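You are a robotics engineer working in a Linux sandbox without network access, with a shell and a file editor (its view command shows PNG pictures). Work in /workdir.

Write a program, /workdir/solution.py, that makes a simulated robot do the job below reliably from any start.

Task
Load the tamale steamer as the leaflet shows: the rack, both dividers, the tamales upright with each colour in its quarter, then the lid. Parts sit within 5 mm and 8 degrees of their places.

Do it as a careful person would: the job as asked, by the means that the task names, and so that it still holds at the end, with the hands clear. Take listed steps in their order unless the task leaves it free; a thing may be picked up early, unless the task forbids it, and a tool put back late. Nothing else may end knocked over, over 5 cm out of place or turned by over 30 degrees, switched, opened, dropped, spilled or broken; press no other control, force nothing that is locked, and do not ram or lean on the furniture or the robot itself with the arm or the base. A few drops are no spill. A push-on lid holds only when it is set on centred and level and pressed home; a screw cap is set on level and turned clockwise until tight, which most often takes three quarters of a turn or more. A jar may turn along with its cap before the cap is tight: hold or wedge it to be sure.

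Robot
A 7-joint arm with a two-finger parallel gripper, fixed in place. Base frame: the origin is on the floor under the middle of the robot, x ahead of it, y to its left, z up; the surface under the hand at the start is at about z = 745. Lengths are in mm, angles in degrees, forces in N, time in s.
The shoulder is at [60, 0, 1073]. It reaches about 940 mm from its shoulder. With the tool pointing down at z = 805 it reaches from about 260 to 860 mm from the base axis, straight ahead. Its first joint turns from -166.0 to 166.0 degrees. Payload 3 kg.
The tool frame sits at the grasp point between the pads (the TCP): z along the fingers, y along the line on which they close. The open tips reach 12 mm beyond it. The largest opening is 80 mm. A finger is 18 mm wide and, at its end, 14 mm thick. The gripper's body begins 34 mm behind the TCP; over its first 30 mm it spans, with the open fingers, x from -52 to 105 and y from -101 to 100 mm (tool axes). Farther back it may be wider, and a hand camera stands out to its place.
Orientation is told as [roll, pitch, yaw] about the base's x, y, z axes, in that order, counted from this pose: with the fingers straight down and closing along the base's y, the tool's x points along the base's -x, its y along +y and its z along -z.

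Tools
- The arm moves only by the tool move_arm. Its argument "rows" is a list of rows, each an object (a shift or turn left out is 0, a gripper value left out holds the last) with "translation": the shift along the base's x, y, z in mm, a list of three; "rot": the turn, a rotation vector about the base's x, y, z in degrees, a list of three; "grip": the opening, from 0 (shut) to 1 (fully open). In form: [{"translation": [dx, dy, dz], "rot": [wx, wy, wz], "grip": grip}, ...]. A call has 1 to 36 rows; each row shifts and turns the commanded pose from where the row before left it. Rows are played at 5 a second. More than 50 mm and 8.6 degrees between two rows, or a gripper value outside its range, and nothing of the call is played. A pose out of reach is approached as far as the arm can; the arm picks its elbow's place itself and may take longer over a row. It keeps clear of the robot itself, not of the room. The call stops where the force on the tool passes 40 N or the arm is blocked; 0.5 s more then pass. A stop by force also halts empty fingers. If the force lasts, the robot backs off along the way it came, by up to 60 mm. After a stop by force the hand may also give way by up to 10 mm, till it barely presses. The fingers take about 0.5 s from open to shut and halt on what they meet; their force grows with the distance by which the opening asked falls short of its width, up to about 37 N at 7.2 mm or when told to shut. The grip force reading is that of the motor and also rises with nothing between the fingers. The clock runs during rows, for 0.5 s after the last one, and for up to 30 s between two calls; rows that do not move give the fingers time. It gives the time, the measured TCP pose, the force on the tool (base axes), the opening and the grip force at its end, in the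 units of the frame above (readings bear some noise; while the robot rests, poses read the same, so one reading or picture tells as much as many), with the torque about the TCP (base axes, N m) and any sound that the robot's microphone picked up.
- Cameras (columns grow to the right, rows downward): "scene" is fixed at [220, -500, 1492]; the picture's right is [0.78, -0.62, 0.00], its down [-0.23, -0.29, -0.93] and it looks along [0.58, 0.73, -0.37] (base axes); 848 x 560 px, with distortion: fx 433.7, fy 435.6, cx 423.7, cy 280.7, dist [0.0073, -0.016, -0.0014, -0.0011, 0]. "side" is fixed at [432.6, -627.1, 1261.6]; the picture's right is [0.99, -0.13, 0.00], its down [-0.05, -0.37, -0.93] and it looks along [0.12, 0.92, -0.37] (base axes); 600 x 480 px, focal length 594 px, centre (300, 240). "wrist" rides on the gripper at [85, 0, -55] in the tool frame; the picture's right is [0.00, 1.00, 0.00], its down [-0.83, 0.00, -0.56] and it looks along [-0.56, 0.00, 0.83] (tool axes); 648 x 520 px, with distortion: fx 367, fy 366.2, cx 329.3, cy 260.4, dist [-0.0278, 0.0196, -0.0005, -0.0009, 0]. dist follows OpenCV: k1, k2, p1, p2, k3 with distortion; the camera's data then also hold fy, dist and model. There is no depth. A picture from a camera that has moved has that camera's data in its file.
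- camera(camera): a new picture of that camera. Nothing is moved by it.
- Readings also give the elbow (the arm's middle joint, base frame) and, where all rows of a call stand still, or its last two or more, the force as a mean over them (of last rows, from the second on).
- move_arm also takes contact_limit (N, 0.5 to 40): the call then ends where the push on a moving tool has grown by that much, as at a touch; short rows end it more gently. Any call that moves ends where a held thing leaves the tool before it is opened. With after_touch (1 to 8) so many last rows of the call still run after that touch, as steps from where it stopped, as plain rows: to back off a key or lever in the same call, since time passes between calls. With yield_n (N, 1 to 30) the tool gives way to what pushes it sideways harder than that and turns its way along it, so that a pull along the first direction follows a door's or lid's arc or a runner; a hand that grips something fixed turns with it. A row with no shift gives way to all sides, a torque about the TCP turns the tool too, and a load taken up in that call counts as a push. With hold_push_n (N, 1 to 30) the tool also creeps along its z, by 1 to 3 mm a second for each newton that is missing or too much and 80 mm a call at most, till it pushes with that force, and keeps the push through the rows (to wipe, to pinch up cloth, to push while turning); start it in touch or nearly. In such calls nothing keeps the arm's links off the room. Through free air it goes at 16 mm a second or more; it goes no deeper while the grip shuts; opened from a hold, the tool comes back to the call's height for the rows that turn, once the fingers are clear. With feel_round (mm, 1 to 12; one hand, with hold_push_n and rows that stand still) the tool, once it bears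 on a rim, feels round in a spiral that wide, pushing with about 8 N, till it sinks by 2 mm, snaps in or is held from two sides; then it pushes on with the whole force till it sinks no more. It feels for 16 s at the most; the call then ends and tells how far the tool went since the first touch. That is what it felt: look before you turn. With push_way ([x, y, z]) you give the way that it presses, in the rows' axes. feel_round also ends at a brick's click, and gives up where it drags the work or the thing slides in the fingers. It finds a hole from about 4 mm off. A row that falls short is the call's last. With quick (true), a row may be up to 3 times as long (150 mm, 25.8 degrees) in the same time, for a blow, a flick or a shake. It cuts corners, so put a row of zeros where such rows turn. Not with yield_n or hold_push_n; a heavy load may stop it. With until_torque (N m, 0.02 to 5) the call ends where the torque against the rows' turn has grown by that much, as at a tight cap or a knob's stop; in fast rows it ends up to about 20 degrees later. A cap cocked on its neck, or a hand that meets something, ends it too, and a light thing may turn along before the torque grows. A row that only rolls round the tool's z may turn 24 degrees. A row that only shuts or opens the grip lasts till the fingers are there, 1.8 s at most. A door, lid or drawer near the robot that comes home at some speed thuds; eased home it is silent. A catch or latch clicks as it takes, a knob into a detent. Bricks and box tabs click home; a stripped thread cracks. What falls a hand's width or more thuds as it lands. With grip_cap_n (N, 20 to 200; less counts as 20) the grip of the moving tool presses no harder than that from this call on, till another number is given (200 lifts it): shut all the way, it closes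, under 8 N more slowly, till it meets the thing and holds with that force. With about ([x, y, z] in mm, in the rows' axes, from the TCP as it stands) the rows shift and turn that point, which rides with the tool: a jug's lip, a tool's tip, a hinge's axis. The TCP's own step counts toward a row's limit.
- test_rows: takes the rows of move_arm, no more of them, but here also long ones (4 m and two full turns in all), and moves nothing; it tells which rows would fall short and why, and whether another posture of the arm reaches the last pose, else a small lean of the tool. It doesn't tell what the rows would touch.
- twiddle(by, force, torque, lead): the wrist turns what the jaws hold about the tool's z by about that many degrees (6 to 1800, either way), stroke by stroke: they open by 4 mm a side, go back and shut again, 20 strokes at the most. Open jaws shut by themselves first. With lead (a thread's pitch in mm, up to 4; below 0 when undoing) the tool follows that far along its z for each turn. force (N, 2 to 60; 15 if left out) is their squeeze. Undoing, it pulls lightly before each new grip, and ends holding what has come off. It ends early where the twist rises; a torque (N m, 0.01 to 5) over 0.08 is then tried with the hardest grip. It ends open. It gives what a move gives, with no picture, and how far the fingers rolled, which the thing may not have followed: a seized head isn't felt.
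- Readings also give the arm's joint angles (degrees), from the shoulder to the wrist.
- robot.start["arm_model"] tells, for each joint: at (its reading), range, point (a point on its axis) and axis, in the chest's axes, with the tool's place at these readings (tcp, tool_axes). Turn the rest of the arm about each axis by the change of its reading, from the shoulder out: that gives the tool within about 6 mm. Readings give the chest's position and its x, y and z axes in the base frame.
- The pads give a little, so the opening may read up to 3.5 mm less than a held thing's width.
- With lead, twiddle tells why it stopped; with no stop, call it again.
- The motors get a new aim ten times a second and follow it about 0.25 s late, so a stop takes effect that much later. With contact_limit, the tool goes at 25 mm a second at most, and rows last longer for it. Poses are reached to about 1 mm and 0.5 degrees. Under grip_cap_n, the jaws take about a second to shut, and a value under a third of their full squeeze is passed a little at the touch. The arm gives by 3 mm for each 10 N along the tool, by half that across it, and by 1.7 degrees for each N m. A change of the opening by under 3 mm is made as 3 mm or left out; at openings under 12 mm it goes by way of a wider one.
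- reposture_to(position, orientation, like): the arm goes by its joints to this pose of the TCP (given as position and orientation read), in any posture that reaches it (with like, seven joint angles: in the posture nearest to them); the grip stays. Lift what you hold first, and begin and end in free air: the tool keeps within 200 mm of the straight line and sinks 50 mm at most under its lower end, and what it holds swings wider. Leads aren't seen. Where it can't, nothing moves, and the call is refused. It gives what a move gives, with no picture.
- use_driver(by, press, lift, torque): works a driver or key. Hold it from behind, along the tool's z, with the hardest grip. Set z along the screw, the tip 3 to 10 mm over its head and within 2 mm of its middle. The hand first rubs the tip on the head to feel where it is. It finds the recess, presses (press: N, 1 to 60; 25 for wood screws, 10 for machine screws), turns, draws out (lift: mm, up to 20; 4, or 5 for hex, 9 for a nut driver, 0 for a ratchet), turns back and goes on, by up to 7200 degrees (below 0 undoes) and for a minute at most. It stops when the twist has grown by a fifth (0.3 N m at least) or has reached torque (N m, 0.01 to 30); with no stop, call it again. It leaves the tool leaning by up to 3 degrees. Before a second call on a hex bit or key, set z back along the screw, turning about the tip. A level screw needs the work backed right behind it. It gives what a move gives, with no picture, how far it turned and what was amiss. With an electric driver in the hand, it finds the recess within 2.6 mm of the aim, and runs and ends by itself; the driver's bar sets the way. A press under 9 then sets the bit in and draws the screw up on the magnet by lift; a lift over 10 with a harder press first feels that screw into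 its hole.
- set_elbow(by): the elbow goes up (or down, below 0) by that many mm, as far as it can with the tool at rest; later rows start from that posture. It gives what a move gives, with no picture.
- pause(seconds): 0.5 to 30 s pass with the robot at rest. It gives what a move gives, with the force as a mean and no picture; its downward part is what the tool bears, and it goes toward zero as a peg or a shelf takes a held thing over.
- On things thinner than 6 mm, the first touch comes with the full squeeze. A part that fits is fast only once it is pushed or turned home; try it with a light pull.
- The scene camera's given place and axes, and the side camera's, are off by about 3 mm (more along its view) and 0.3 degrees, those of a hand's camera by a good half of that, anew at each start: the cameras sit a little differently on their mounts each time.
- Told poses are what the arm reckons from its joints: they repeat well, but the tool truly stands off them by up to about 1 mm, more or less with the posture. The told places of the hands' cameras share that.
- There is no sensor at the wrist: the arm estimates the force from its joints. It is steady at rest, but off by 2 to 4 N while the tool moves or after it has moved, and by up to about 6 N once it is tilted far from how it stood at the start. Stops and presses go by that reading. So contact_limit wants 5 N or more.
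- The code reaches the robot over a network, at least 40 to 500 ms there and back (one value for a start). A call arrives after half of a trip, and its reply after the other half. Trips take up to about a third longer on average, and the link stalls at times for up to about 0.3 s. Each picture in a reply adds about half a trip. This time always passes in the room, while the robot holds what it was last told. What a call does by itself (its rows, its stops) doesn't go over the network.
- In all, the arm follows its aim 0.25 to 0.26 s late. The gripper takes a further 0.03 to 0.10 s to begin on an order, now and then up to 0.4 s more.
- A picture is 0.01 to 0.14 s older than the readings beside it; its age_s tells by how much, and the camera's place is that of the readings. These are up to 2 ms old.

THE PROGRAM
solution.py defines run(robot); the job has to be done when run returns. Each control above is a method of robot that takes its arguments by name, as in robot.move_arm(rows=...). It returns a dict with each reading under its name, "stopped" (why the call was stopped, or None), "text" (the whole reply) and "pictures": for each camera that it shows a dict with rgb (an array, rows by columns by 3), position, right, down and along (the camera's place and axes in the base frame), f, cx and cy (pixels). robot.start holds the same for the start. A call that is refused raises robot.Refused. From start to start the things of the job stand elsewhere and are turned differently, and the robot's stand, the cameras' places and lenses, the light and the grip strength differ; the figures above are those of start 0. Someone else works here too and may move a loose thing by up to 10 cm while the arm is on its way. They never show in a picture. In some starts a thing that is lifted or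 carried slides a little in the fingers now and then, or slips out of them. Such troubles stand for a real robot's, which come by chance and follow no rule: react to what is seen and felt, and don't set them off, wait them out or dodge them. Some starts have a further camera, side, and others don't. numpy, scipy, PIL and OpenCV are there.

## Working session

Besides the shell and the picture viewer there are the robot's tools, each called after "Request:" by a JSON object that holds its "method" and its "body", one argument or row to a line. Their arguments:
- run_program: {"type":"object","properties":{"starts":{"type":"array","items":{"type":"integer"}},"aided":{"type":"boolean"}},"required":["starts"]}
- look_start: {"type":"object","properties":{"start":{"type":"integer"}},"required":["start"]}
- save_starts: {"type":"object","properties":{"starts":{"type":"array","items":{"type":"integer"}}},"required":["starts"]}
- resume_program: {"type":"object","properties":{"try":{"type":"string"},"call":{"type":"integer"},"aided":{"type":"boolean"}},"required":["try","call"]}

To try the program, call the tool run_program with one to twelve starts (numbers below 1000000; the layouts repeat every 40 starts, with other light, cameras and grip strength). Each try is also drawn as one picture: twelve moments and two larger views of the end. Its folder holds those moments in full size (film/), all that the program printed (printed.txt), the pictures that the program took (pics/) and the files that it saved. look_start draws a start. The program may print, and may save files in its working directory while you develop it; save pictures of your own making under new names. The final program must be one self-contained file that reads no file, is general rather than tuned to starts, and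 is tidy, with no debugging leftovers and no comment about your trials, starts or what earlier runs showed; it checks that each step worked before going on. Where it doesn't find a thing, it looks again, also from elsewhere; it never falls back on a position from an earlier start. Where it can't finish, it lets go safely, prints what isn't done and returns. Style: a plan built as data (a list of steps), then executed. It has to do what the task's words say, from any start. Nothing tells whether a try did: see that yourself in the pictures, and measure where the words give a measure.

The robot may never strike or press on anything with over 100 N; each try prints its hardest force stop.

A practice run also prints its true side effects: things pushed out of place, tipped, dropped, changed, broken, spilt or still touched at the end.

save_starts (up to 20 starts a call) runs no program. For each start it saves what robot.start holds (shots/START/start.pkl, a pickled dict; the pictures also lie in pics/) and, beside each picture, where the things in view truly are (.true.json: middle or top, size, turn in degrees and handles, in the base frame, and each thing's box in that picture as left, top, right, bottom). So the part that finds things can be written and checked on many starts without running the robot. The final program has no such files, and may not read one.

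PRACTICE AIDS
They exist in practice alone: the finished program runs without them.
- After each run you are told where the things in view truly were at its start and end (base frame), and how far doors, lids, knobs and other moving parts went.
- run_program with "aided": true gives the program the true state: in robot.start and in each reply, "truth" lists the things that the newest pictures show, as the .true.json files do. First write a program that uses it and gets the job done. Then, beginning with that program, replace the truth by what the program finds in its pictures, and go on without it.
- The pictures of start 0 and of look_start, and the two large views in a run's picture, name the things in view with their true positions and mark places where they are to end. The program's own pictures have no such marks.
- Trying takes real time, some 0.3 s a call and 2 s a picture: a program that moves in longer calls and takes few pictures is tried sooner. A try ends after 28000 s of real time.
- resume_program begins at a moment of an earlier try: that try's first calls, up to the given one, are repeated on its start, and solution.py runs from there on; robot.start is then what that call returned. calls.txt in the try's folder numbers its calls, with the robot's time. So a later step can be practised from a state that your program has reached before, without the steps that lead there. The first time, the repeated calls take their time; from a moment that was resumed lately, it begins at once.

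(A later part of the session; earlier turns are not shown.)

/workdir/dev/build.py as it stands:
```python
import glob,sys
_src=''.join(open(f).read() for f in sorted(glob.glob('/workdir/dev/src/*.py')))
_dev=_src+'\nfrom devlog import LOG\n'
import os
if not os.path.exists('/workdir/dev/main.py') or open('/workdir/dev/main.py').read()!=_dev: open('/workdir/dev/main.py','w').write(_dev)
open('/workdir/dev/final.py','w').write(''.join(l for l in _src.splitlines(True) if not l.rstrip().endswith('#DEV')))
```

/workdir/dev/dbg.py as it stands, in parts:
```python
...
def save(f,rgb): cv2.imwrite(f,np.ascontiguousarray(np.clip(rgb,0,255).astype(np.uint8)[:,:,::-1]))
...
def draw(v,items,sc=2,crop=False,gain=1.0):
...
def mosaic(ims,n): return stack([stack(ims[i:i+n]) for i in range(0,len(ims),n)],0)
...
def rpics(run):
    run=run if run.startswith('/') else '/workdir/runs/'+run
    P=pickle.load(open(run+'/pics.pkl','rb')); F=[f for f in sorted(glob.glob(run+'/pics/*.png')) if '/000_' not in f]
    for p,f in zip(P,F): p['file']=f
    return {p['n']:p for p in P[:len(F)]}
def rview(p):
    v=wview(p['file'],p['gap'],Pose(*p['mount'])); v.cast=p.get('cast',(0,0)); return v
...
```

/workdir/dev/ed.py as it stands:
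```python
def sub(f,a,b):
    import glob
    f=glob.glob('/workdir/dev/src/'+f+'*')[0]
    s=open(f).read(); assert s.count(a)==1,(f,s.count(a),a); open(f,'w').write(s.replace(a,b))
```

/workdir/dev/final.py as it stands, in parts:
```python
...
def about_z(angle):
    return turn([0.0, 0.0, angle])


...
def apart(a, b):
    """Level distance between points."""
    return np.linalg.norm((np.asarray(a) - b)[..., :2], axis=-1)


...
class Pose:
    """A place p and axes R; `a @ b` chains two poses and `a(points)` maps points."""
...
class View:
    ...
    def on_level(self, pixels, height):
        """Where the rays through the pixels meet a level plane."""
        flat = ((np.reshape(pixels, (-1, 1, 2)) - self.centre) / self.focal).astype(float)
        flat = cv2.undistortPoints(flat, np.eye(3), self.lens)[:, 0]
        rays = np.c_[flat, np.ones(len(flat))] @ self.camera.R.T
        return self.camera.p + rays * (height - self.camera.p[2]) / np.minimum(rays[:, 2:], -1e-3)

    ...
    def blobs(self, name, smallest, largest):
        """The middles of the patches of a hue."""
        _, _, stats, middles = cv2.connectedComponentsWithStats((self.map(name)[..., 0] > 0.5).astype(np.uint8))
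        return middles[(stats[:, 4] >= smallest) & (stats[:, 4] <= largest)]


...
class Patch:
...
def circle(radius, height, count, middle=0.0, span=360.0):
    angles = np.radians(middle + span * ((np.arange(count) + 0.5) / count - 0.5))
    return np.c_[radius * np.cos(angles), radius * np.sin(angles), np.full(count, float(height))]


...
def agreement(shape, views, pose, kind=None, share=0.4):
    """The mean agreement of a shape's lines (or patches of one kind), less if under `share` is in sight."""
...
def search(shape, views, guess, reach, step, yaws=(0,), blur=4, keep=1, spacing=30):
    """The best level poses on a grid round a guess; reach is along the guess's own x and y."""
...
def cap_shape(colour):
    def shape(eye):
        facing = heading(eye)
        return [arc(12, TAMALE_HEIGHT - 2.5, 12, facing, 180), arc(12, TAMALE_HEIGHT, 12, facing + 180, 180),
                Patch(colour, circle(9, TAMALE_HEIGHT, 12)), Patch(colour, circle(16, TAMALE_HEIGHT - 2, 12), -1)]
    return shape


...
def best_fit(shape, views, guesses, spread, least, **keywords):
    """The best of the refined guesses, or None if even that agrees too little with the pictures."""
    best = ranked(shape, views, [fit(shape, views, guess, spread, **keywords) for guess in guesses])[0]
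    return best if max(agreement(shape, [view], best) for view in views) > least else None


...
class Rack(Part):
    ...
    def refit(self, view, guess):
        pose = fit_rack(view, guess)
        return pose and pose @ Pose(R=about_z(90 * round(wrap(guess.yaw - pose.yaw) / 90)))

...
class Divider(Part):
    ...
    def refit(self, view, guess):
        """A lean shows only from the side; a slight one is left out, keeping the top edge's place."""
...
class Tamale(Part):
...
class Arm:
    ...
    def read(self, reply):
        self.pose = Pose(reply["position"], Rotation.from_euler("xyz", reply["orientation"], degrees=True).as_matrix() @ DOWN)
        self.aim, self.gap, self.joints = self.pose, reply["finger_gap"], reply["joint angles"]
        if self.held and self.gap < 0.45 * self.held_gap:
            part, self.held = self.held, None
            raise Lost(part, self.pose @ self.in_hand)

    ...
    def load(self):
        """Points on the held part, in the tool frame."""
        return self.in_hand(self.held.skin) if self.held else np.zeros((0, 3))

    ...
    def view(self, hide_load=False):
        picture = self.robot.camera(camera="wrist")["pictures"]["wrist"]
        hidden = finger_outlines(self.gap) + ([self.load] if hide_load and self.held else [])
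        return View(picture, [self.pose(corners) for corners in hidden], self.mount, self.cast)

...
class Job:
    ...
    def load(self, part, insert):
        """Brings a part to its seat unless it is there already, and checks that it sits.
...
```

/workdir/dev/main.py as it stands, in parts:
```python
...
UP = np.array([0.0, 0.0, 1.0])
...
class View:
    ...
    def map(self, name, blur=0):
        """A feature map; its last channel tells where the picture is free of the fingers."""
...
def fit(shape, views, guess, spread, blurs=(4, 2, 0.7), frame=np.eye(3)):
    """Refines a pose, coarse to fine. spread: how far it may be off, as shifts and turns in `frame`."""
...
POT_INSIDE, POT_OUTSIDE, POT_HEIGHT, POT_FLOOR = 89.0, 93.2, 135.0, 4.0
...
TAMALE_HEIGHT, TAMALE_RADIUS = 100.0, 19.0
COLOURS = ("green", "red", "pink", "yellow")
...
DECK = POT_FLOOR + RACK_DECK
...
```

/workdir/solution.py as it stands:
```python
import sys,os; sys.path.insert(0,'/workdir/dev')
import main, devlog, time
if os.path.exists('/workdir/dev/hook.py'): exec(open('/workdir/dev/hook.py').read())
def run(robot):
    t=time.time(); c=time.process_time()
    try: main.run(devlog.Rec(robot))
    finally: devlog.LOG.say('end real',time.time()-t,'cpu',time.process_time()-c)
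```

```bash
cd /workdir/dev; python3 - <<'E'
from ed import sub
sub('30','''Patch(colour, circle(16, TAMALE_HEIGHT - 2, 12), -1)]
    return shape
''','''Patch(colour, circle(16, TAMALE_HEIGHT - 2, 12), -1)]
    return shape


def cap_border(colour):
    return lambda eye: [Patch(colour, circle(12 - side, TAMALE_HEIGHT - 3, 24), side) for side in (1, -1)]
''')
sub('35','''def find_caps(view, colour, pot):
    """The poses of the tamales of one colour that stand in the pot."""
    shape, found = cap_shape(colour), []
    for blob in view.blobs(colour, 60, 15000):
        guess = Pose(view.on_level(blob, pot.p[2] + DECK + TAMALE_HEIGHT)[0] - TAMALE_HEIGHT * UP)
        if apart(guess.p, pot.p) < POT_INSIDE - 8 and agreement(shape, [view], guess, colour) > 0.5:
            pose = best_fit(shape, [view], [guess], (2, 2, 0, 0, 0, 0), 0.35, blurs=(2, 0.7))
            if pose and agreement(shape, [view], pose, colour) > 0.7:
                found.append(pose)
    return found
''','''def fit_cap(view, colour, guess):
    """The pose of a tamale that stands in the pot, or None. Its cap's colour places it better than its faint edge."""
    pose = best_fit(cap_shape(colour), [view], [guess], (2, 2, 0, 0, 0, 0), 0.28, blurs=(2, 0.7))
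    if not pose or agreement(cap_shape(colour), [view], pose, colour) < 0.7:
        return None
    return fit(cap_border(colour), [view], pose, (1.5, 1.5, 0, 0, 0, 0), (2, 0.7))


def find_caps(view, colour, pot):
    """The poses of the tamales of one colour that stand in the pot."""
    found = []
    for blob in view.blobs(colour, 60, 15000):
        guess = Pose(view.on_level(blob, pot.p[2] + DECK + TAMALE_HEIGHT)[0] - TAMALE_HEIGHT * UP)
        if apart(guess.p, pot.p) < POT_INSIDE - 8 and agreement(cap_shape(colour), [view], guess, colour) > 0.5:
            found.append(fit_cap(view, colour, guess))
    return [pose for pose in found if pose]
''')
sub('45','''            cap = cap_shape(self.colour)
            pose = best_fit(cap, [view], search(cap, [view], guess, (12, 12), 2, blur=2), (1.5, 1.5, 0, 0, 0, 0), 0.35, blurs=(2, 0.7))
            return pose if pose and agreement(cap, [view], pose, self.colour) > 0.7 else None
''','''            return fit_cap(view, self.colour, search(cap_shape(self.colour), [view], guess, (12, 12), 2, blur=2)[0])
''')
E
cat > capvar3.py <<'E'
from dbg import *
import multiprocessing as mp, re
D=pickle.load(open('capset.pkl','rb'))
def one(d):
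    v=rview(d['pic']); c=d['colour']; true=d['est']-d['err']; g=Pose(d['est']-50*UP+(3,-2,0))
    t=Tamale(c); t.loaded=True
    p=t.refit(v,g)
    pot=Pose(np.r_[d['pot'][0][:2],754],about_z(d['pot'][2]))
    F={k:find_caps(v,k,pot) for k in COLOURS}
    return (p.p-true)[:2]-d['pot'][1][:2] if p else np.array([99,99]), [len(F[k]) for k in COLOURS]
if __name__=='__main__':
    R=mp.Pool(2).map(one,D)
    for c in COLOURS:
        I=[i for i,d in enumerate(D) if d['colour']==c]
        E=np.array([R[i][0] for i in I]); print('   ',c,E.mean(0),E.std(0),np.percentile(np.linalg.norm(E,axis=1),[50,90,100]))
    from collections import Counter
    print(Counter((d['colour'],tuple(r[1])) for d,r in zip(D,R)))
    for f in sorted(glob.glob('/workdir/runs/02[2-9]_*/log.txt')+glob.glob('/workdir/runs/03[2-6]_*/log.txt')):
        run=f.split('/')[3]
        for l in open(f):
            m=re.match(r'\[(\d+)\] (hover|relocated) (\w+) tamale \[([^\]]*832.5)\].*true \[([^\]]*)\] dyaw \S+ tilt (\d+)',l)
            if m:
                P=rpics(run); n=int(m[1])
                if n not in P: continue
                v=rview(P[n]); est=np.array(m[4].split(),float); err=np.array(m[5].split(),float)
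                t=Tamale(m[3]); t.loaded=True; p=t.refit(v,Pose(est-50*UP))
                print(run,n,m[2],m[3],err[:2],p and (p.p-est+err)[:2],m[6])
E
time python3 capvar3.py
```

```text
    green [-0.04  0.07] [0.44 0.44] [0.57 0.92 1.15]
    red [-0.12 -0.02] [0.44 0.48] [0.62 1.01 1.23]
    pink [ 0.02 -0.13] [0.49 0.46] [0.61 1.02 1.39]
    yellow [0.03 0.18] [0.41 0.48] [0.53 1.   1.49]
Counter({('yellow', (2, 2, 2, 2)): 47, ('green', (1, 0, 0, 0)): 45, ('yellow', (2, 2, 2, 1)): 45, ('green', (2, 0, 0, 0)): 44, ('red', (2, 1, 0, 0)): 44, ('red', (2, 2, 0, 0)): 44, ('pink', (2, 2, 1, 0)): 44, ('pink', (2, 2, 2, 0)): 43, ('red', (1, 1, 0, 0)): 1, ('red', (1, 2, 0, 0)): 1, ('pink', (1, 2, 1, 0)): 1, ('pink', (1, 2, 2, 0)): 1, ('yellow', (1, 2, 2, 1)): 1, ('yellow', (1, 2, 2, 2)): 1, ('yellow', (2, 2, 1, 1)): 1, ('yellow', (2, 2, 1, 2)): 1})
022_start25 264 relocated yellow [-1.2  2.9] [-0.16  1.59] 0
022_start25 273 hover yellow [0.2 1.2] [0.58 1.7 ] 0
023_start60 334 relocated yellow [-1.7  0.1] [-0.57  1.66] 0
023_start60 343 hover yellow [-0.8  0.3] [-0.73  0.73] 0
023_start60 346 hover yellow [-0.4  0. ] [-0.51  0.63] 0
024_start10 317 hover yellow [-1.   0.3] [-1.26  0.73] 0
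024_start50 342 hover pink [-0.3 -0.2] [0.47 0.51] 0
026_start73 286 relocated yellow [2.7 1.8] [1.08 1.15] 0
026_start73 295 hover yellow [-0.4  0.2] [0.12 0.35] 0
026_start73 298 hover yellow [-0.1  1.4] [0.51 1.38] 0
036_start31 290 relocated yellow [-1.8 -0.9] [ 0.12 -1.59] 0
036_start31 299 hover yellow [ 0. -1.] [ 0.2  -0.27] 0
036_start31 363 relocated yellow [ 1.5 -0.7] [-0.11 -1.47] 0
036_start31 372 hover yellow [-0.3 -0.8] [-0.73 -0.23] 0
real	1m12.740s
user	2m14.530s
sys	0m6.222s
```

```bash
cd /workdir/dev; cat > /tmp/t2.py <<'E'
import sys; sys.path.insert(0,'/workdir/dev')
from dbg import *
ims=[]
for run,k in (('036_start8',49),('036_start8',62),('036_start8',68),('023_start44',63)):
    P=rpics(run); k=min(P,key=lambda n:abs(n-k)); ims.append(draw(rview(P[k]),[],1.25))
save('/workdir/dev/m1.png',mosaic(ims,2))
E
python3 /tmp/t2.py
```

```text
(no output)
```

View /workdir/dev/m1.png

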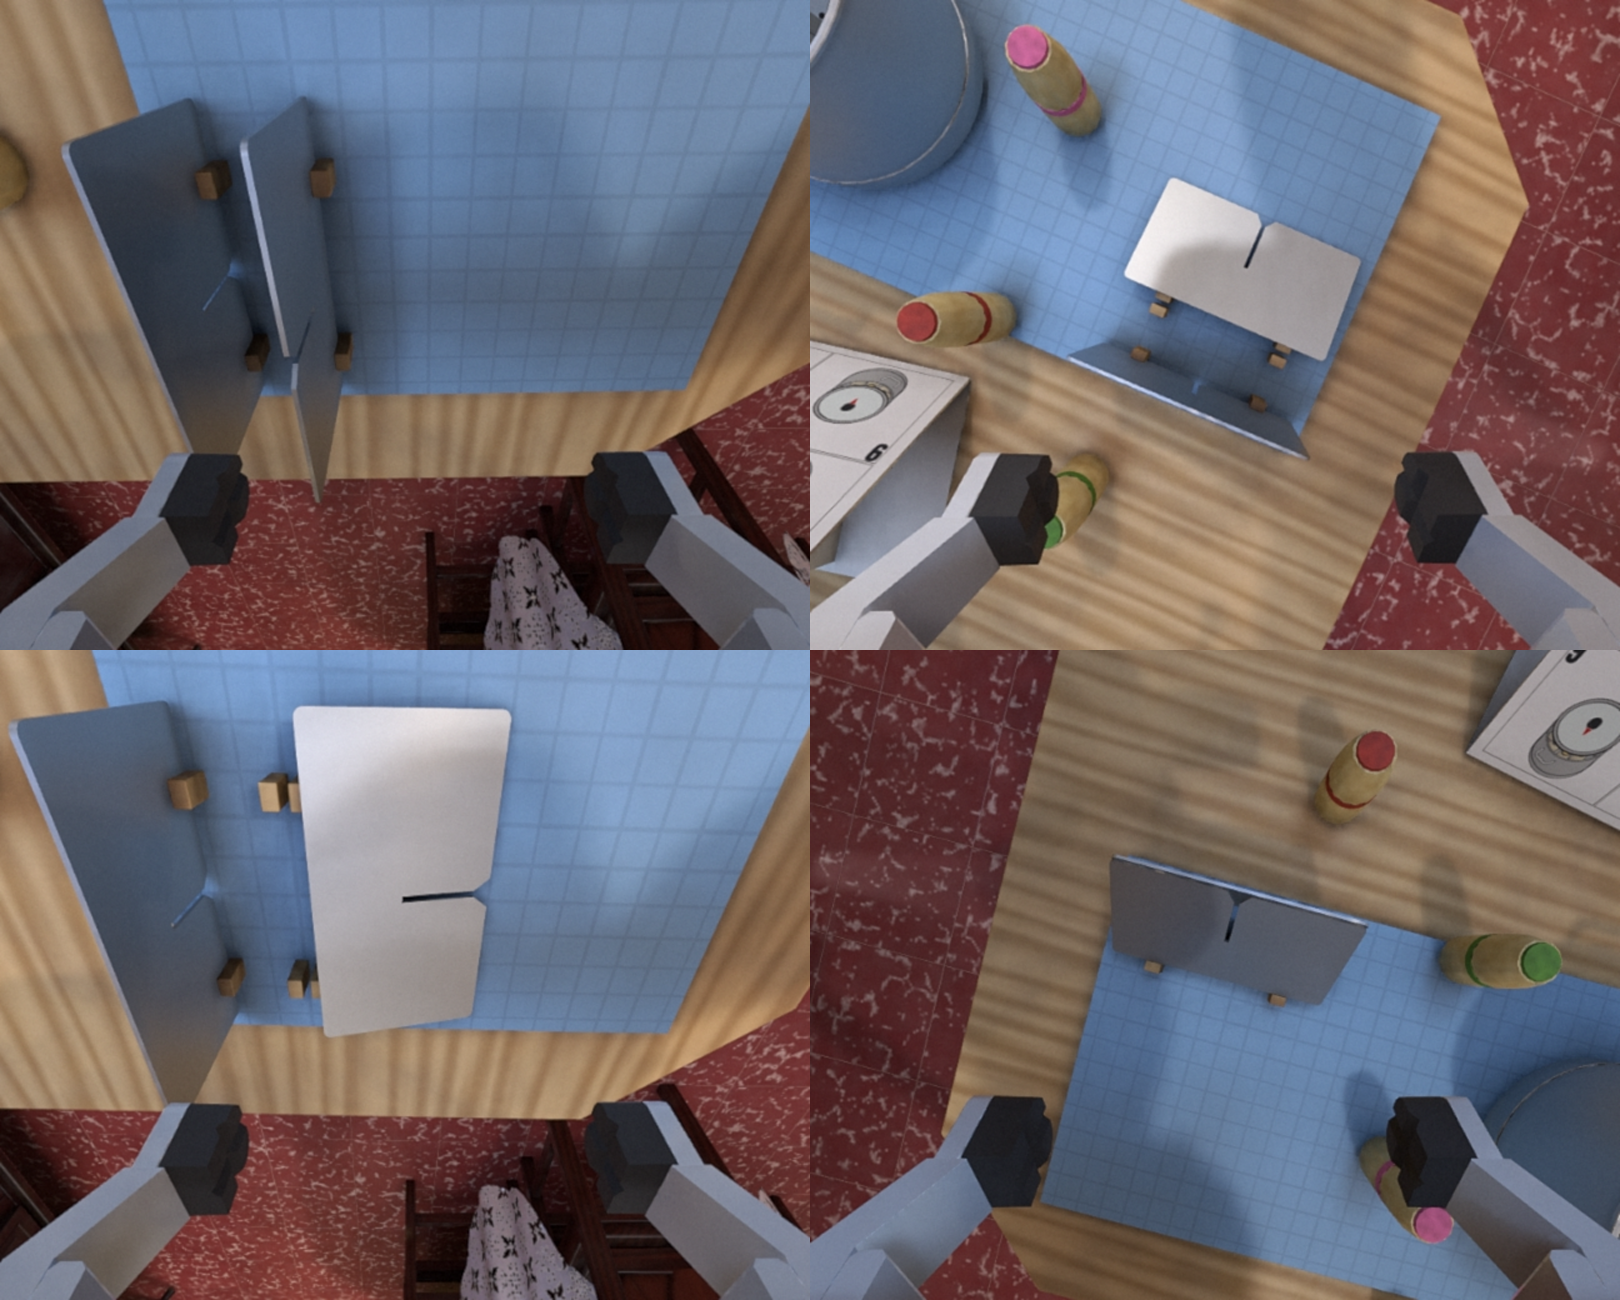

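```bash
cd /workdir/dev; python3 build.py; cp final.py ../solution.py; rm -rf src_ctx10; cp -r src src_ctx10; grep -c '' ../solution.py; grep -n 'LOG\|#DEV' ../solution.py; python3 -c "
import ast,re
s=open('/workdir/solution.py').read(); t=ast.parse(s)
names=[n.name for n in ast.walk(t) if isinstance(n,(ast.FunctionDef,ast.ClassDef))]+[x.id for n in t.body if isinstance(n,ast.Assign) for tt in n.targets for x in ast.walk(tt) if isinstance(x,ast.Name)]
print([n for n in set(names) if len(re.findall(r'\b'+n+r'\b',s))<2])"
```

```text
1887
['__matmul__', '_edges', '_dark', 'run', '_light', '__call__']
```

Request:
{"method": "run_program", "body": {
  "starts": [236,237,238,239,240,241,242,243,244,245,246,247]
}}

```text
start 236: the program ran to its end; ended at 703 s after 346 calls; force stops 0; side effects: none; picture: runs/037_start236/film.png
truly, at the start (base frame, mm): small tamale pot middle [476.0, 22.0, 821.0], turned 98.0 degrees; steamer rack middle [386.0, 382.0, 786.0], turned 125.0 degrees; lower divider middle [590.0, 345.0, 799.0], turned -90.0 degrees; upper divider middle [640.0, 345.0, 799.0], turned -90.0 degrees; frozen green tamale middle [551.0, 175.0, 804.0], turned -90.0 degrees; frozen green tamale middle [443.0, -169.0, 804.0], turned 89.0 degrees; frozen red tamale middle [373.0, 172.0, 804.0], turned 92.0 degrees; frozen red tamale middle [649.0, 210.0, 804.0], turned 105.0 degrees; frozen pink tamale middle [513.0, -130.0, 804.0], turned -110.0 degrees; frozen pink tamale middle [479.0, 175.0, 804.0], turned -90.0 degrees; frozen yellow tamale middle [294.0, -197.0, 763.0], turned 87.0 degrees; frozen yellow tamale middle [637.0, -160.0, 804.0], turned -116.0 degrees; glass steamer lid middle [486.0, -338.0, 777.0], turned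 177.0 degrees; blue board middle [515.0, 10.0, 760.0], turned -90.0 degrees
truly, at the end (base frame, mm): small tamale pot middle [476.0, 22.0, 821.0], turned 99.0 degrees; steamer rack middle [475.0, 23.0, 794.0], turned 98.0 degrees; lower divider middle [475.0, 23.0, 827.0], turned -81.0 degrees; upper divider middle [475.0, 23.0, 827.0], turned -171.0 degrees; frozen green tamale middle [533.0, 6.0, 832.0], turned -117.0 degrees; frozen green tamale middle [508.0, -29.0, 832.0], turned 8.0 degrees; frozen red tamale middle [526.0, 54.0, 832.0], turned 155.0 degrees; frozen red tamale middle [491.0, 79.0, 832.0], turned -156.0 degrees; frozen pink tamale middle [417.0, 38.0, 832.0], turned 153.0 degrees; frozen pink tamale middle [445.0, 73.0, 832.0], turned -16.0 degrees; frozen yellow tamale middle [460.0, -34.0, 832.0], turned 11.0 degrees; frozen yellow tamale middle [426.0, -10.0, 832.0], turned -71.0 degrees; glass steamer lid middle [476.0, 21.0, 905.0], turned -175.0 degrees; blue board middle [515.0, 10.0, 760.0], turned -90.0 degrees; steamer leaflet middle [819.0, -38.0, 878.0], turned -94.0 degrees
The steamer is loaded.

start 237: the program ran to its end; ended at 621 s after 316 calls; force stops 0; side effects: none; picture: runs/037_start237/film.png
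truly, at the start (base frame, mm): small tamale pot middle [615.0, -140.0, 821.0], turned -90.0 degrees; steamer rack middle [538.0, 292.0, 786.0], turned -152.0 degrees; lower divider middle [690.0, 195.0, 799.0], turned -90.0 degrees; upper divider middle [740.0, 195.0, 799.0], turned -90.0 degrees; frozen green tamale middle [681.0, 3.0, 804.0], turned 121.0 degrees; frozen green tamale middle [648.0, -285.0, 804.0], turned -74.0 degrees; frozen red tamale middle [518.0, -9.0, 804.0], turned -75.0 degrees; frozen red tamale middle [618.0, 129.0, 804.0], turned 150.0 degrees; frozen pink tamale middle [476.0, -392.0, 804.0], turned -144.0 degrees; frozen pink tamale middle [583.0, 55.0, 804.0], turned -104.0 degrees; frozen yellow tamale middle [509.0, -325.0, 804.0], turned -58.0 degrees; frozen yellow tamale middle [746.0, -281.0, 804.0], turned -69.0 degrees; glass steamer lid middle [615.0, -465.0, 777.0], turned -90.0 degrees
truly, at the end (base frame, mm): small tamale pot middle [615.0, -140.0, 821.0], turned -90.0 degrees; steamer rack middle [615.0, -139.0, 794.0], turned -180.0 degrees; lower divider middle [614.0, -139.0, 827.0], turned -90.0 degrees; upper divider middle [615.0, -138.0, 827.0], turned -180.0 degrees; frozen green tamale middle [638.0, -196.0, 832.0], turned 33.0 degrees; frozen green tamale middle [670.0, -164.0, 832.0], turned -31.0 degrees; frozen red tamale middle [670.0, -116.0, 832.0], turned -24.0 degrees; frozen red tamale middle [639.0, -86.0, 832.0], turned -101.0 degrees; frozen pink tamale middle [560.0, -116.0, 832.0], turned -135.0 degrees; frozen pink tamale middle [591.0, -85.0, 832.0], turned -122.0 degrees; frozen yellow tamale middle [560.0, -163.0, 832.0], turned -4.0 degrees; frozen yellow tamale middle [591.0, -195.0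, 832.0], turned 29.0 degrees; glass steamer lid middle [615.0, -141.0, 905.0], turned -90.0 degrees; blue board middle [615.0, -140.0, 760.0], turned -90.0 degrees; steamer leaflet middle [909.0, -126.0, 878.0], turned -91.0 degrees
The steamer is loaded.

start 238: the program ran to its end; ended at 656 s after 319 calls; force stops 0; side effects: none; picture: runs/037_start238/film.png
truly, at the start (base frame, mm): small tamale pot middle [428.0, 300.0, 821.0], turned -45.0 degrees; steamer rack middle [111.0, 532.0, 790.0], turned -110.0 degrees; lower divider middle [244.0, 590.0, 799.0], turned -45.0 degrees; upper divider middle [279.0, 626.0, 799.0], turned -45.0 degrees; frozen green tamale middle [372.0, 654.0, 795.0], turned 62.0 degrees; frozen green tamale middle [479.0, 174.0, 804.0], turned -48.0 degrees; frozen red tamale middle [172.0, 284.0, 795.0], turned -152.0 degrees; frozen red tamale middle [354.0, 491.0, 804.0], turned -106.0 degrees; frozen pink tamale middle [555.0, 221.0, 804.0], turned -139.0 degrees; frozen pink tamale middle [286.0, 392.0, 804.0], turned -45.0 degrees; frozen yellow tamale middle [426.0, 114.0, 804.0], turned 122.0 degrees; frozen yellow tamale middle [648.0, 258.0, 804.0], turned 77.0 degrees; glass steamer lid middle [573.0, 3.0, 777.0], turned 139.0 degrees; blue board middle [428.0, 300.0, 760.0], turned -45.0 degrees; steamer leaflet middle [705.0, 459.0, 878.0], turned -45.0 degrees
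truly, at the end (base frame, mm): small tamale pot middle [428.0, 300.0, 821.0], turned -45.0 degrees; steamer rack middle [429.0, 299.0, 794.0], turned -135.0 degrees; lower divider middle [429.0, 299.0, 827.0], turned -45.0 degrees; upper divider middle [428.0, 299.0, 827.0], turned -135.0 degrees; frozen green tamale middle [484.0, 322.0, 832.0], turned 59.0 degrees; frozen green tamale middle [484.0, 278.0, 832.0], turned -39.0 degrees; frozen red tamale middle [450.0, 356.0, 832.0], turned -113.0 degrees; frozen red tamale middle [406.0, 356.0, 832.0], turned -39.0 degrees; frozen pink tamale middle [372.0, 279.0, 832.0], turned -97.0 degrees; frozen pink tamale middle [372.0, 324.0, 832.0], turned -48.0 degrees; frozen yellow tamale middle [406.0, 245.0, 832.0], turned 161.0 degrees; frozen yellow tamale middle [450.0, 244.0, 832.0], turned 164.0 degrees; glass steamer lid middle [429.0, 300.0, 905.0], turned 124.0 degrees; blue board middle [428.0, 300.0, 760.0], turned -45.0 degrees; steamer leaflet middle [705.0, 459.0, 878.0], turned -45.0 degrees
The steamer is loaded.

start 239: the program ran to its end; ended at 617 s after 336 calls; force stops 0; side effects: none; picture: runs/037_start239/film.png
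truly, at the start (base frame, mm): small tamale pot middle [557.0, -193.0, 821.0], turned 108.0 degrees; steamer rack middle [547.0, 153.0, 790.0], turned 168.0 degrees; lower divider middle [692.0, 136.0, 799.0], turned -89.0 degrees; upper divider middle [742.0, 136.0, 799.0], turned -89.0 degrees; frozen green tamale middle [682.0, -6.0, 804.0], turned 17.0 degrees; frozen green tamale middle [492.0, -462.0, 804.0], turned -73.0 degrees; frozen red tamale middle [446.0, 6.0, 795.0], turned 76.0 degrees; frozen red tamale middle [744.0, 10.0, 804.0], turned -86.0 degrees; frozen pink tamale middle [658.0, -365.0, 804.0], turned -89.0 degrees; frozen pink tamale middle [583.0, -36.0, 804.0], turned -89.0 degrees; frozen yellow tamale middle [478.0, -387.0, 804.0], turned 90.0 degrees; frozen yellow tamale middle [730.0, -364.0, 804.0], turned -89.0 degrees; glass steamer lid middle [663.0, -522.0, 777.0], turned 82.0 degrees
truly, at the end (base frame, mm): small tamale pot middle [557.0, -193.0, 821.0], turned 108.0 degrees; steamer rack middle [558.0, -192.0, 794.0], turned -162.0 degrees; lower divider middle [557.0, -191.0, 827.0], turned -72.0 degrees; upper divider middle [557.0, -191.0, 827.0], turned -162.0 degrees; frozen green tamale middle [597.0, -237.0, 832.0], turned -1.0 degrees; frozen green tamale middle [617.0, -199.0, 832.0], turned -47.0 degrees; frozen red tamale middle [603.0, -153.0, 832.0], turned 148.0 degrees; frozen red tamale middle [563.0, -133.0, 832.0], turned -153.0 degrees; frozen pink tamale middle [498.0, -187.0, 832.0], turned -62.0 degrees; frozen pink tamale middle [518.0, -147.0, 832.0], turned -48.0 degrees; frozen yellow tamale middle [512.0, -233.0, 832.0], turned 162.0 degrees; frozen yellow tamale middle [552.0, -252.0,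 832.0], turned -153.0 degrees; glass steamer lid middle [557.0, -192.0, 905.0], turned 72.0 degrees; blue board middle [620.0, -200.0, 760.0], turned -89.0 degrees; steamer leaflet middle [941.0, -96.0, 878.0], turned -76.0 degrees
put the lid on: the fingers missed the lid
The steamer is loaded.

start 240: the program ran to its end; ended at 637 s after 341 calls; force stops 0; side effects: none; picture: runs/037_start240/film.png
truly, at the start (base frame, mm): small tamale pot middle [578.0, 298.0, 821.0], turned -46.0 degrees; steamer rack middle [224.0, 553.0, 786.0], turned -149.0 degrees; lower divider middle [397.0, 590.0, 799.0], turned -46.0 degrees; upper divider middle [433.0, 625.0, 799.0], turned -46.0 degrees; frozen green tamale middle [488.0, 441.0, 804.0], turned -46.0 degrees; frozen green tamale middle [704.0, 160.0, 804.0], turned 26.0 degrees; frozen red tamale middle [335.0, 271.0, 795.0], turned 122.0 degrees; frozen red tamale middle [538.0, 533.0, 804.0], turned -134.0 degrees; frozen pink tamale middle [794.0, 244.0, 804.0], turned -45.0 degrees; frozen pink tamale middle [437.0, 391.0, 804.0], turned -46.0 degrees; frozen yellow tamale middle [602.0, 79.0, 804.0], turned 53.0 degrees; frozen yellow tamale middle [844.0, 217.0, 804.0], turned -42.0 degrees; glass steamer lid middle [806.0, 66.0, 777.0], turned -46.0 degrees
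truly, at the end (base frame, mm): small tamale pot middle [578.0, 298.0, 821.0], turned -46.0 degrees; steamer rack middle [578.0, 299.0, 794.0], turned -136.0 degrees; lower divider middle [578.0, 298.0, 827.0], turned -46.0 degrees; upper divider middle [579.0, 298.0, 827.0], turned -136.0 degrees; frozen green tamale middle [634.0, 275.0, 832.0], turned -44.0 degrees; frozen green tamale middle [634.0, 320.0, 832.0], turned -23.0 degrees; frozen red tamale middle [601.0, 354.0, 832.0], turned 130.0 degrees; frozen red tamale middle [557.0, 354.0, 832.0], turned -75.0 degrees; frozen pink tamale middle [521.0, 277.0, 832.0], turned -112.0 degrees; frozen pink tamale middle [523.0, 321.0, 832.0], turned -49.0 degrees; frozen yellow tamale middle [555.0, 242.0, 832.0], turned 59.0 degrees; frozen yellow tamale middle [598.0, 242.0, 832.0], turned 65.0 degrees; glass steamer lid middle [580.0, 297.0, 905.0], turned -32.0 degrees; blue board middle [578.0, 298.0, 760.0], turned -46.0 degrees; steamer leaflet middle [740.0, 615.0, 878.0], turned -60.0 degrees
The steamer is loaded.

start 241: the program ran to its end; ended at 690 s after 319 calls; force stops 0; side effects: none; picture: runs/037_start241/film.png
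truly, at the start (base frame, mm): small tamale pot middle [402.0, 375.0, 821.0], turned -42.0 degrees; steamer rack middle [49.0, 598.0, 786.0], turned -170.0 degrees; lower divider middle [209.0, 626.0, 799.0], turned -45.0 degrees; upper divider middle [244.0, 661.0, 799.0], turned -45.0 degrees; frozen green tamale middle [345.0, 668.0, 795.0], turned -134.0 degrees; frozen green tamale middle [498.0, 243.0, 804.0], turned -121.0 degrees; frozen red tamale middle [122.0, 339.0, 795.0], turned -64.0 degrees; frozen red tamale middle [313.0, 491.0, 804.0], turned 167.0 degrees; frozen pink tamale middle [424.0, 124.0, 804.0], turned 94.0 degrees; frozen pink tamale middle [207.0, 477.0, 804.0], turned -8.0 degrees; frozen yellow tamale middle [476.0, 71.0, 804.0], turned 29.0 degrees; frozen yellow tamale middle [591.0, 320.0, 804.0], turned 132.0 degrees; glass steamer lid middle [658.0, 167.0, 777.0], turned 133.0 degrees
truly, at the end (base frame, mm): small tamale pot middle [402.0, 375.0, 821.0], turned -42.0 degrees; steamer rack middle [403.0, 375.0, 794.0], turned -132.0 degrees; lower divider middle [403.0, 375.0, 827.0], turned -42.0 degrees; upper divider middle [403.0, 374.0, 827.0], turned -132.0 degrees; frozen green tamale middle [458.0, 401.0, 832.0], turned -134.0 degrees; frozen green tamale middle [459.0, 358.0, 832.0], turned -67.0 degrees; frozen red tamale middle [421.0, 433.0, 832.0], turned -21.0 degrees; frozen red tamale middle [378.0, 431.0, 832.0], turned -163.0 degrees; frozen pink tamale middle [346.0, 395.0, 832.0], turned 44.0 degrees; frozen pink tamale middle [346.0, 351.0, 832.0], turned -10.0 degrees; frozen yellow tamale middle [384.0, 319.0, 832.0], turned 68.0 degrees; frozen yellow tamale middle [427.0, 322.0, 832.0], turned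 -119.0 degrees; glass steamer lid middle [402.0, 375.0, 905.0], turned 121.0 degrees; blue board middle [393.0, 336.0, 760.0], turned -45.0 degrees; steamer leaflet middle [633.0, 567.0, 878.0], turned -46.0 degrees
The steamer is loaded.

start 242: the program ran to its end; ended at 720 s after 333 calls; force stops 0; side effects: none; picture: runs/037_start242/film.png
truly, at the start (base frame, mm): small tamale pot middle [499.0, 442.0, 821.0], turned -45.0 degrees; steamer rack middle [188.0, 592.0, 790.0], turned 66.0 degrees; lower divider middle [315.0, 732.0, 799.0], turned -45.0 degrees; upper divider middle [350.0, 767.0, 799.0], turned -45.0 degrees; frozen green tamale middle [407.0, 584.0, 804.0], turned -45.0 degrees; frozen green tamale middle [682.0, 418.0, 804.0], turned -167.0 degrees; frozen red tamale middle [249.0, 438.0, 795.0], turned 30.0 degrees; frozen red tamale middle [453.0, 796.0, 795.0], turned 106.0 degrees; frozen pink tamale middle [641.0, 351.0, 804.0], turned -45.0 degrees; frozen pink tamale middle [356.0, 533.0, 804.0], turned -45.0 degrees; frozen yellow tamale middle [539.0, 249.0, 804.0], turned -45.0 degrees; frozen yellow tamale middle [728.0, 372.0, 804.0], turned -138.0 degrees; glass steamer lid middle [663.0, 168.0, 777.0], turned -147.0 degrees
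truly, at the end (base frame, mm): small tamale pot middle [499.0, 442.0, 821.0], turned -45.0 degrees; steamer rack middle [499.0, 443.0, 794.0], turned 45.0 degrees; lower divider middle [499.0, 443.0, 827.0], turned -45.0 degrees; upper divider middle [499.0, 443.0, 827.0], turned -135.0 degrees; frozen green tamale middle [554.0, 420.0, 832.0], turned -48.0 degrees; frozen green tamale middle [554.0, 464.0, 832.0], turned 100.0 degrees; frozen red tamale middle [519.0, 497.0, 832.0], turned 27.0 degrees; frozen red tamale middle [476.0, 497.0, 832.0], turned 177.0 degrees; frozen pink tamale middle [441.0, 421.0, 832.0], turned -126.0 degrees; frozen pink tamale middle [441.0, 465.0, 832.0], turned -47.0 degrees; frozen yellow tamale middle [477.0, 386.0, 832.0], turned -51.0 degrees; frozen yellow tamale middle [520.0, 387.0, 832.0], turned -92.0 degrees; glass steamer lid middle [500.0, 442.0, 905.0], turned -132.0 degrees; blue board middle [499.0, 442.0, 760.0], turned -45.0 degrees; steamer leaflet middle [771.0, 653.0, 878.0], turned -28.0 degrees
The steamer is loaded.

start 243: the program ran to its end; ended at 709 s after 372 calls; force stops 0; side effects: none; picture: runs/037_start243/film.png
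truly, at the start (base frame, mm): small tamale pot middle [499.0, 300.0, 821.0], turned -45.0 degrees; steamer rack middle [158.0, 490.0, 786.0], turned 175.0 degrees; lower divider middle [315.0, 590.0, 799.0], turned -45.0 degrees; upper divider middle [350.0, 626.0, 799.0], turned -45.0 degrees; frozen green tamale middle [431.0, 463.0, 804.0], turned 67.0 degrees; frozen green tamale middle [839.0, 279.0, 764.0], turned 134.0 degrees; frozen red tamale middle [260.0, 295.0, 795.0], turned 159.0 degrees; frozen red tamale middle [461.0, 532.0, 804.0], turned 50.0 degrees; frozen pink tamale middle [561.0, 181.0, 804.0], turned 18.0 degrees; frozen pink tamale middle [356.0, 392.0, 804.0], turned -45.0 degrees; frozen yellow tamale middle [506.0, 112.0, 804.0], turned -77.0 degrees; frozen yellow tamale middle [692.0, 260.0, 804.0], turned -45.0 degrees; glass steamer lid middle [748.0, 71.0, 777.0], turned -134.0 degrees
truly, at the end (base frame, mm): small tamale pot middle [499.0, 300.0, 821.0], turned -45.0 degrees; steamer rack middle [499.0, 301.0, 794.0], turned 135.0 degrees; lower divider middle [498.0, 300.0, 827.0], turned -46.0 degrees; upper divider middle [498.0, 300.0, 827.0], turned -135.0 degrees; frozen green tamale middle [553.0, 278.0, 832.0], turned 135.0 degrees; frozen green tamale middle [554.0, 322.0, 832.0], turned 82.0 degrees; frozen red tamale middle [521.0, 356.0, 832.0], turned -150.0 degrees; frozen red tamale middle [477.0, 356.0, 832.0], turned 152.0 degrees; frozen pink tamale middle [442.0, 278.0, 832.0], turned -33.0 degrees; frozen pink tamale middle [443.0, 324.0, 832.0], turned -48.0 degrees; frozen yellow tamale middle [476.0, 245.0, 832.0], turned -39.0 degrees; frozen yellow tamale middle [519.0, 244.0, 832.0], turned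 54.0 degrees; glass steamer lid middle [498.0, 300.0, 905.0], turned -119.0 degrees; blue board middle [499.0, 300.0, 760.0], turned -45.0 degrees; steamer leaflet middle [681.0, 603.0, 878.0], turned -30.0 degrees
stand the first yellow tamale in: the yellow tamale slipped out of the fingers
The steamer is loaded.

start 244: the program ran to its end; ended at 660 s after 354 calls; force stops 0; side effects: none; picture: runs/037_start244/film.png
truly, at the start (base frame, mm): small tamale pot middle [605.0, 336.0, 821.0], turned -45.0 degrees; steamer rack middle [285.0, 540.0, 790.0], turned -78.0 degrees; lower divider middle [421.0, 626.0, 799.0], turned -45.0 degrees; upper divider middle [456.0, 661.0, 799.0], turned -45.0 degrees; frozen green tamale middle [598.0, 538.0, 804.0], turned 114.0 degrees; frozen green tamale middle [707.0, 168.0, 804.0], turned -164.0 degrees; frozen red tamale middle [398.0, 261.0, 795.0], turned -59.0 degrees; frozen red tamale middle [576.0, 700.0, 795.0], turned 48.0 degrees; frozen pink tamale middle [697.0, 54.0, 804.0], turned -9.0 degrees; frozen pink tamale middle [462.0, 427.0, 804.0], turned -45.0 degrees; frozen yellow tamale middle [644.0, 122.0, 804.0], turned 122.0 degrees; frozen yellow tamale middle [815.0, 317.0, 804.0], turned -145.0 degrees; glass steamer lid middle [834.0, 106.0, 777.0], turned -45.0 degrees; blue board middle [605.0, 336.0, 760.0], turned -45.0 degrees
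truly, at the end (base frame, mm): small tamale pot middle [605.0, 336.0, 821.0], turned -45.0 degrees; steamer rack middle [605.0, 336.0, 794.0], turned -135.0 degrees; lower divider middle [605.0, 337.0, 827.0], turned -45.0 degrees; upper divider middle [604.0, 336.0, 827.0], turned -135.0 degrees; frozen green tamale middle [661.0, 359.0, 832.0], turned 0.0 degrees; frozen green tamale middle [660.0, 315.0, 832.0], turned -161.0 degrees; frozen red tamale middle [627.0, 393.0, 832.0], turned -172.0 degrees; frozen red tamale middle [584.0, 393.0, 832.0], turned -34.0 degrees; frozen pink tamale middle [550.0, 315.0, 832.0], turned -129.0 degrees; frozen pink tamale middle [548.0, 358.0, 832.0], turned -42.0 degrees; frozen yellow tamale middle [582.0, 281.0, 832.0], turned 41.0 degrees; frozen yellow tamale middle [625.0, 280.0, 832.0], turned 167.0 degrees; glass steamer lid middle [606.0, 335.0, 905.0], turned -59.0 degrees; blue board middle [605.0, 336.0, 760.0], turned -45.0 degrees; steamer leaflet middle [884.0, 562.0, 878.0], turned -56.0 degrees
The steamer is loaded.

start 245: the program ran to its end; ended at 562 s after 310 calls; force stops 0; side effects: none; picture: runs/037_start245/film.png
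truly, at the start (base frame, mm): small tamale pot middle [499.0, 371.0, 821.0], turned -45.0 degrees; steamer rack middle [161.0, 530.0, 786.0], turned 55.0 degrees; lower divider middle [315.0, 661.0, 799.0], turned -45.0 degrees; upper divider middle [350.0, 697.0, 799.0], turned -45.0 degrees; frozen green tamale middle [385.0, 523.0, 804.0], turned 104.0 degrees; frozen green tamale middle [607.0, 206.0, 804.0], turned 151.0 degrees; frozen red tamale middle [262.0, 421.0, 804.0], turned 90.0 degrees; frozen red tamale middle [441.0, 596.0, 804.0], turned 78.0 degrees; frozen pink tamale middle [641.0, 280.0, 804.0], turned -45.0 degrees; frozen pink tamale middle [301.0, 619.0, 804.0], turned 126.0 degrees; frozen yellow tamale middle [498.0, 171.0, 804.0], turned 132.0 degrees; frozen yellow tamale middle [758.0, 301.0, 804.0], turned 162.0 degrees; glass steamer lid middle [728.0, 141.0, 777.0], turned -45.0 degrees
truly, at the end (base frame, mm): small tamale pot middle [499.0, 371.0, 821.0], turned -45.0 degrees; steamer rack middle [500.0, 370.0, 794.0], turned 45.0 degrees; lower divider middle [500.0, 370.0, 827.0], turned -45.0 degrees; upper divider middle [500.0, 371.0, 827.0], turned -135.0 degrees; frozen green tamale middle [555.0, 393.0, 832.0], turned 75.0 degrees; frozen green tamale middle [554.0, 349.0, 832.0], turned -140.0 degrees; frozen red tamale middle [520.0, 428.0, 832.0], turned 129.0 degrees; frozen red tamale middle [475.0, 427.0, 832.0], turned 162.0 degrees; frozen pink tamale middle [443.0, 392.0, 832.0], turned 12.0 degrees; frozen pink tamale middle [444.0, 349.0, 832.0], turned 117.0 degrees; frozen yellow tamale middle [477.0, 316.0, 832.0], turned 161.0 degrees; frozen yellow tamale middle [519.0, 315.0, 832.0], turned -111.0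 degrees; glass steamer lid middle [500.0, 370.0, 905.0], turned -30.0 degrees; blue board middle [499.0, 371.0, 760.0], turned -45.0 degrees; steamer leaflet middle [640.0, 683.0, 878.0], turned -43.0 degrees
The steamer is loaded.

start 246: the program ran to its end; ended at 690 s after 363 calls; force stops 0; side effects: none; picture: runs/037_start246/film.png
truly, at the start (base frame, mm): small tamale pot middle [534.0, 336.0, 821.0], turned -45.0 degrees; steamer rack middle [230.0, 554.0, 790.0], turned 168.0 degrees; lower divider middle [350.0, 626.0, 799.0], turned -45.0 degrees; upper divider middle [386.0, 661.0, 799.0], turned -45.0 degrees; frozen green tamale middle [443.0, 478.0, 804.0], turned -45.0 degrees; frozen green tamale middle [720.0, 322.0, 804.0], turned 127.0 degrees; frozen red tamale middle [286.0, 323.0, 795.0], turned 15.0 degrees; frozen red tamale middle [503.0, 694.0, 795.0], turned -3.0 degrees; frozen pink tamale middle [660.0, 270.0, 804.0], turned 34.0 degrees; frozen pink tamale middle [406.0, 410.0, 804.0], turned 162.0 degrees; frozen yellow tamale middle [547.0, 136.0, 804.0], turned 124.0 degrees; frozen yellow tamale middle [636.0, 42.0, 804.0], turned -67.0 degrees; glass steamer lid middle [764.0, 106.0, 777.0], turned -45.0 degrees
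truly, at the end (base frame, mm): small tamale pot middle [534.0, 336.0, 821.0], turned -45.0 degrees; steamer rack middle [536.0, 336.0, 794.0], turned 135.0 degrees; lower divider middle [536.0, 337.0, 827.0], turned -45.0 degrees; upper divider middle [536.0, 338.0, 827.0], turned -135.0 degrees; frozen green tamale middle [590.0, 314.0, 832.0], turned -48.0 degrees; frozen green tamale middle [591.0, 358.0, 832.0], turned 120.0 degrees; frozen red tamale middle [557.0, 391.0, 832.0], turned 66.0 degrees; frozen red tamale middle [511.0, 391.0, 832.0], turned 101.0 degrees; frozen pink tamale middle [479.0, 313.0, 832.0], turned 73.0 degrees; frozen pink tamale middle [479.0, 357.0, 832.0], turned -141.0 degrees; frozen yellow tamale middle [511.0, 280.0, 832.0], turned 163.0 degrees; frozen yellow tamale middle [558.0, 281.0, 832.0], turned 32.0 degrees; glass steamer lid middle [535.0, 334.0, 905.0], turned -60.0 degrees; blue board middle [534.0, 336.0, 760.0], turned -45.0 degrees; steamer leaflet middle [793.0, 565.0, 878.0], turned -45.0 degrees
stand the first green tamale in: the green tamale slipped out of the fingers
The steamer is loaded.

start 247: the program ran to its end; ended at 723 s after 324 calls; force stops 0; side effects: none; picture: runs/037_start247/film.png
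truly, at the start (base frame, mm): small tamale pot middle [615.0, -40.0, 821.0], turned -90.0 degrees; steamer rack middle [505.0, 343.0, 786.0], turned 140.0 degrees; lower divider middle [690.0, 295.0, 799.0], turned -90.0 degrees; upper divider middle [740.0, 295.0, 799.0], turned -90.0 degrees; frozen green tamale middle [646.0, 103.0, 804.0], turned 169.0 degrees; frozen green tamale middle [555.0, -200.0, 804.0], turned 93.0 degrees; frozen red tamale middle [416.0, 29.0, 795.0], turned -65.0 degrees; frozen red tamale middle [801.0, 251.0, 795.0], turned 100.0 degrees; frozen pink tamale middle [757.0, -293.0, 804.0], turned 49.0 degrees; frozen pink tamale middle [579.0, 125.0, 804.0], turned -90.0 degrees; frozen yellow tamale middle [484.0, -206.0, 804.0], turned -143.0 degrees; frozen yellow tamale middle [642.0, -168.0, 804.0], turned -111.0 degrees; glass steamer lid middle [593.0, -357.0, 777.0], turned 78.0 degrees; blue board middle [615.0, -40.0, 760.0], turned -90.0 degrees
truly, at the end (base frame, mm): small tamale pot middle [615.0, -40.0, 821.0], turned -90.0 degrees; steamer rack middle [614.0, -40.0, 794.0], turned 180.0 degrees; lower divider middle [615.0, -40.0, 827.0], turned -90.0 degrees; upper divider middle [616.0, -39.0, 827.0], turned 180.0 degrees; frozen green tamale middle [671.0, -64.0, 832.0], turned 88.0 degrees; frozen green tamale middle [638.0, -95.0, 832.0], turned 159.0 degrees; frozen red tamale middle [670.0, -16.0, 832.0], turned -29.0 degrees; frozen red tamale middle [639.0, 15.0, 832.0], turned -170.0 degrees; frozen pink tamale middle [560.0, -15.0, 832.0], turned 42.0 degrees; frozen pink tamale middle [593.0, 14.0, 832.0], turned -96.0 degrees; frozen yellow tamale middle [560.0, -64.0, 832.0], turned -107.0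 degrees; frozen yellow tamale middle [590.0, -95.0, 832.0], turned -111.0 degrees; glass steamer lid middle [616.0, -42.0, 905.0], turned 79.0 degrees; blue board middle [615.0, -40.0, 760.0], turned -90.0 degrees; steamer leaflet middle [960.0, -48.0, 878.0], turned -104.0 degrees
The steamer is loaded.
```

```bash
cd /workdir/dev; cat endscore.py; head -3 e031.txt; ls ../runs/037_start239; cat ../runs/037_start239/calls.txt | tail -42 | cut -c1-200
```

```text
# usage: python3 endscore.py file ; line: start | pot x y yaw | rack x y yaw | lower x y yaw | upper x y yaw | 8 tamales x y (g g r r p p y y) | lid x y
import sys, numpy as np
Q=[(1,1)]*2+[(-1,1)]*2+[(-1,-1)]*2+[(1,-1)]*2
w=lambda a,p:(a+p/2)%p-p/2
for l in open(sys.argv[1]):
    s,pot,rk,lo,up,tm,lid=[np.array(x.split(),float) for x in l.split('|')]
    h=np.degrees(np.arctan2(pot[1],pot[0]))-90; y=w(pot[2]-h,180)+h; c,sn=np.cos(np.radians(y)),np.sin(np.radians(y))
    f=lambda p:np.array([[c,sn],[-sn,c]])@(p[:2]-pot[:2]); n=np.linalg.norm
    t=[min(n(f(p)-np.multiply(q,k)) for k in((55,24),(24,55))) for p,q in zip(tm.reshape(8,2),Q)]
    d=[n(f(p)) for p in (rk,lo,up,lid)]; a=[w(rk[2]-y,90),w(lo[2]-y,180),w(up[2]-y-90,180)]
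    print(int(s[0]),'worst %.1f'%max(t+d),'rack/lower/upper/lid',np.round(d,1),'tamales',np.round(t,1),'turn',a and np.round(a))
224|540 328 -46|540 326 -46|541 327 -46|540 326 -135|596 305 596 349 519 385 561 383 484 305 484 350 516 272 559 272|540 326
225|565 -90 -90|564 -90 -90|564 -89 -90|564 -89 180|620 -115 590 -146 620 -66 588 -35 510 -66 543 -36 509 -114 541 -144|565 -92
226|421 381 -34|422 381 145|422 381 -34|422 380 -124|472 412 481 369 434 440 390 432 370 349 362 392 409 323 452 331|420 381
calls.txt
film
film.png
pics
printed.txt
solution.py
295 540.0 s camera
296 541.5 s test_rows
297 542.6 s move_arm
298 542.7 s camera
299 544.3 s test_rows
300 548.8 s move_arm
301 549.0 s camera
302 550.6 s move_arm
303 555.5 s move_arm
304 557.2 s move_arm
305 559.5 s move_arm
306 560.7 s move_arm
307 562.0 s move_arm
308 564.0 s move_arm
309 564.4 s test_rows
310 571.6 s move_arm
311 572.9 s move_arm
312 573.1 s camera
313 574.0 s test_rows
314 581.9 s move_arm
315 584.0 s move_arm
316 584.1 s camera
317 585.1 s test_rows
318 589.2 s move_arm
319 589.4 s camera
320 591.0 s move_arm
321 592.0 s move_arm
322 593.7 s move_arm
323 595.8 s move_arm
324 597.0 s move_arm
325 599.1 s move_arm
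326 599.3 s test_rows
327 605.2 s move_arm
328 605.4 s camera
329 606.9 s move_arm
330 609.1 s move_arm
331 610.4 s move_arm
332 613.0 s move_arm
333 613.4 s test_rows
334 615.8 s move_arm
335 617.1 s move_arm
336 617.3 s camera
```

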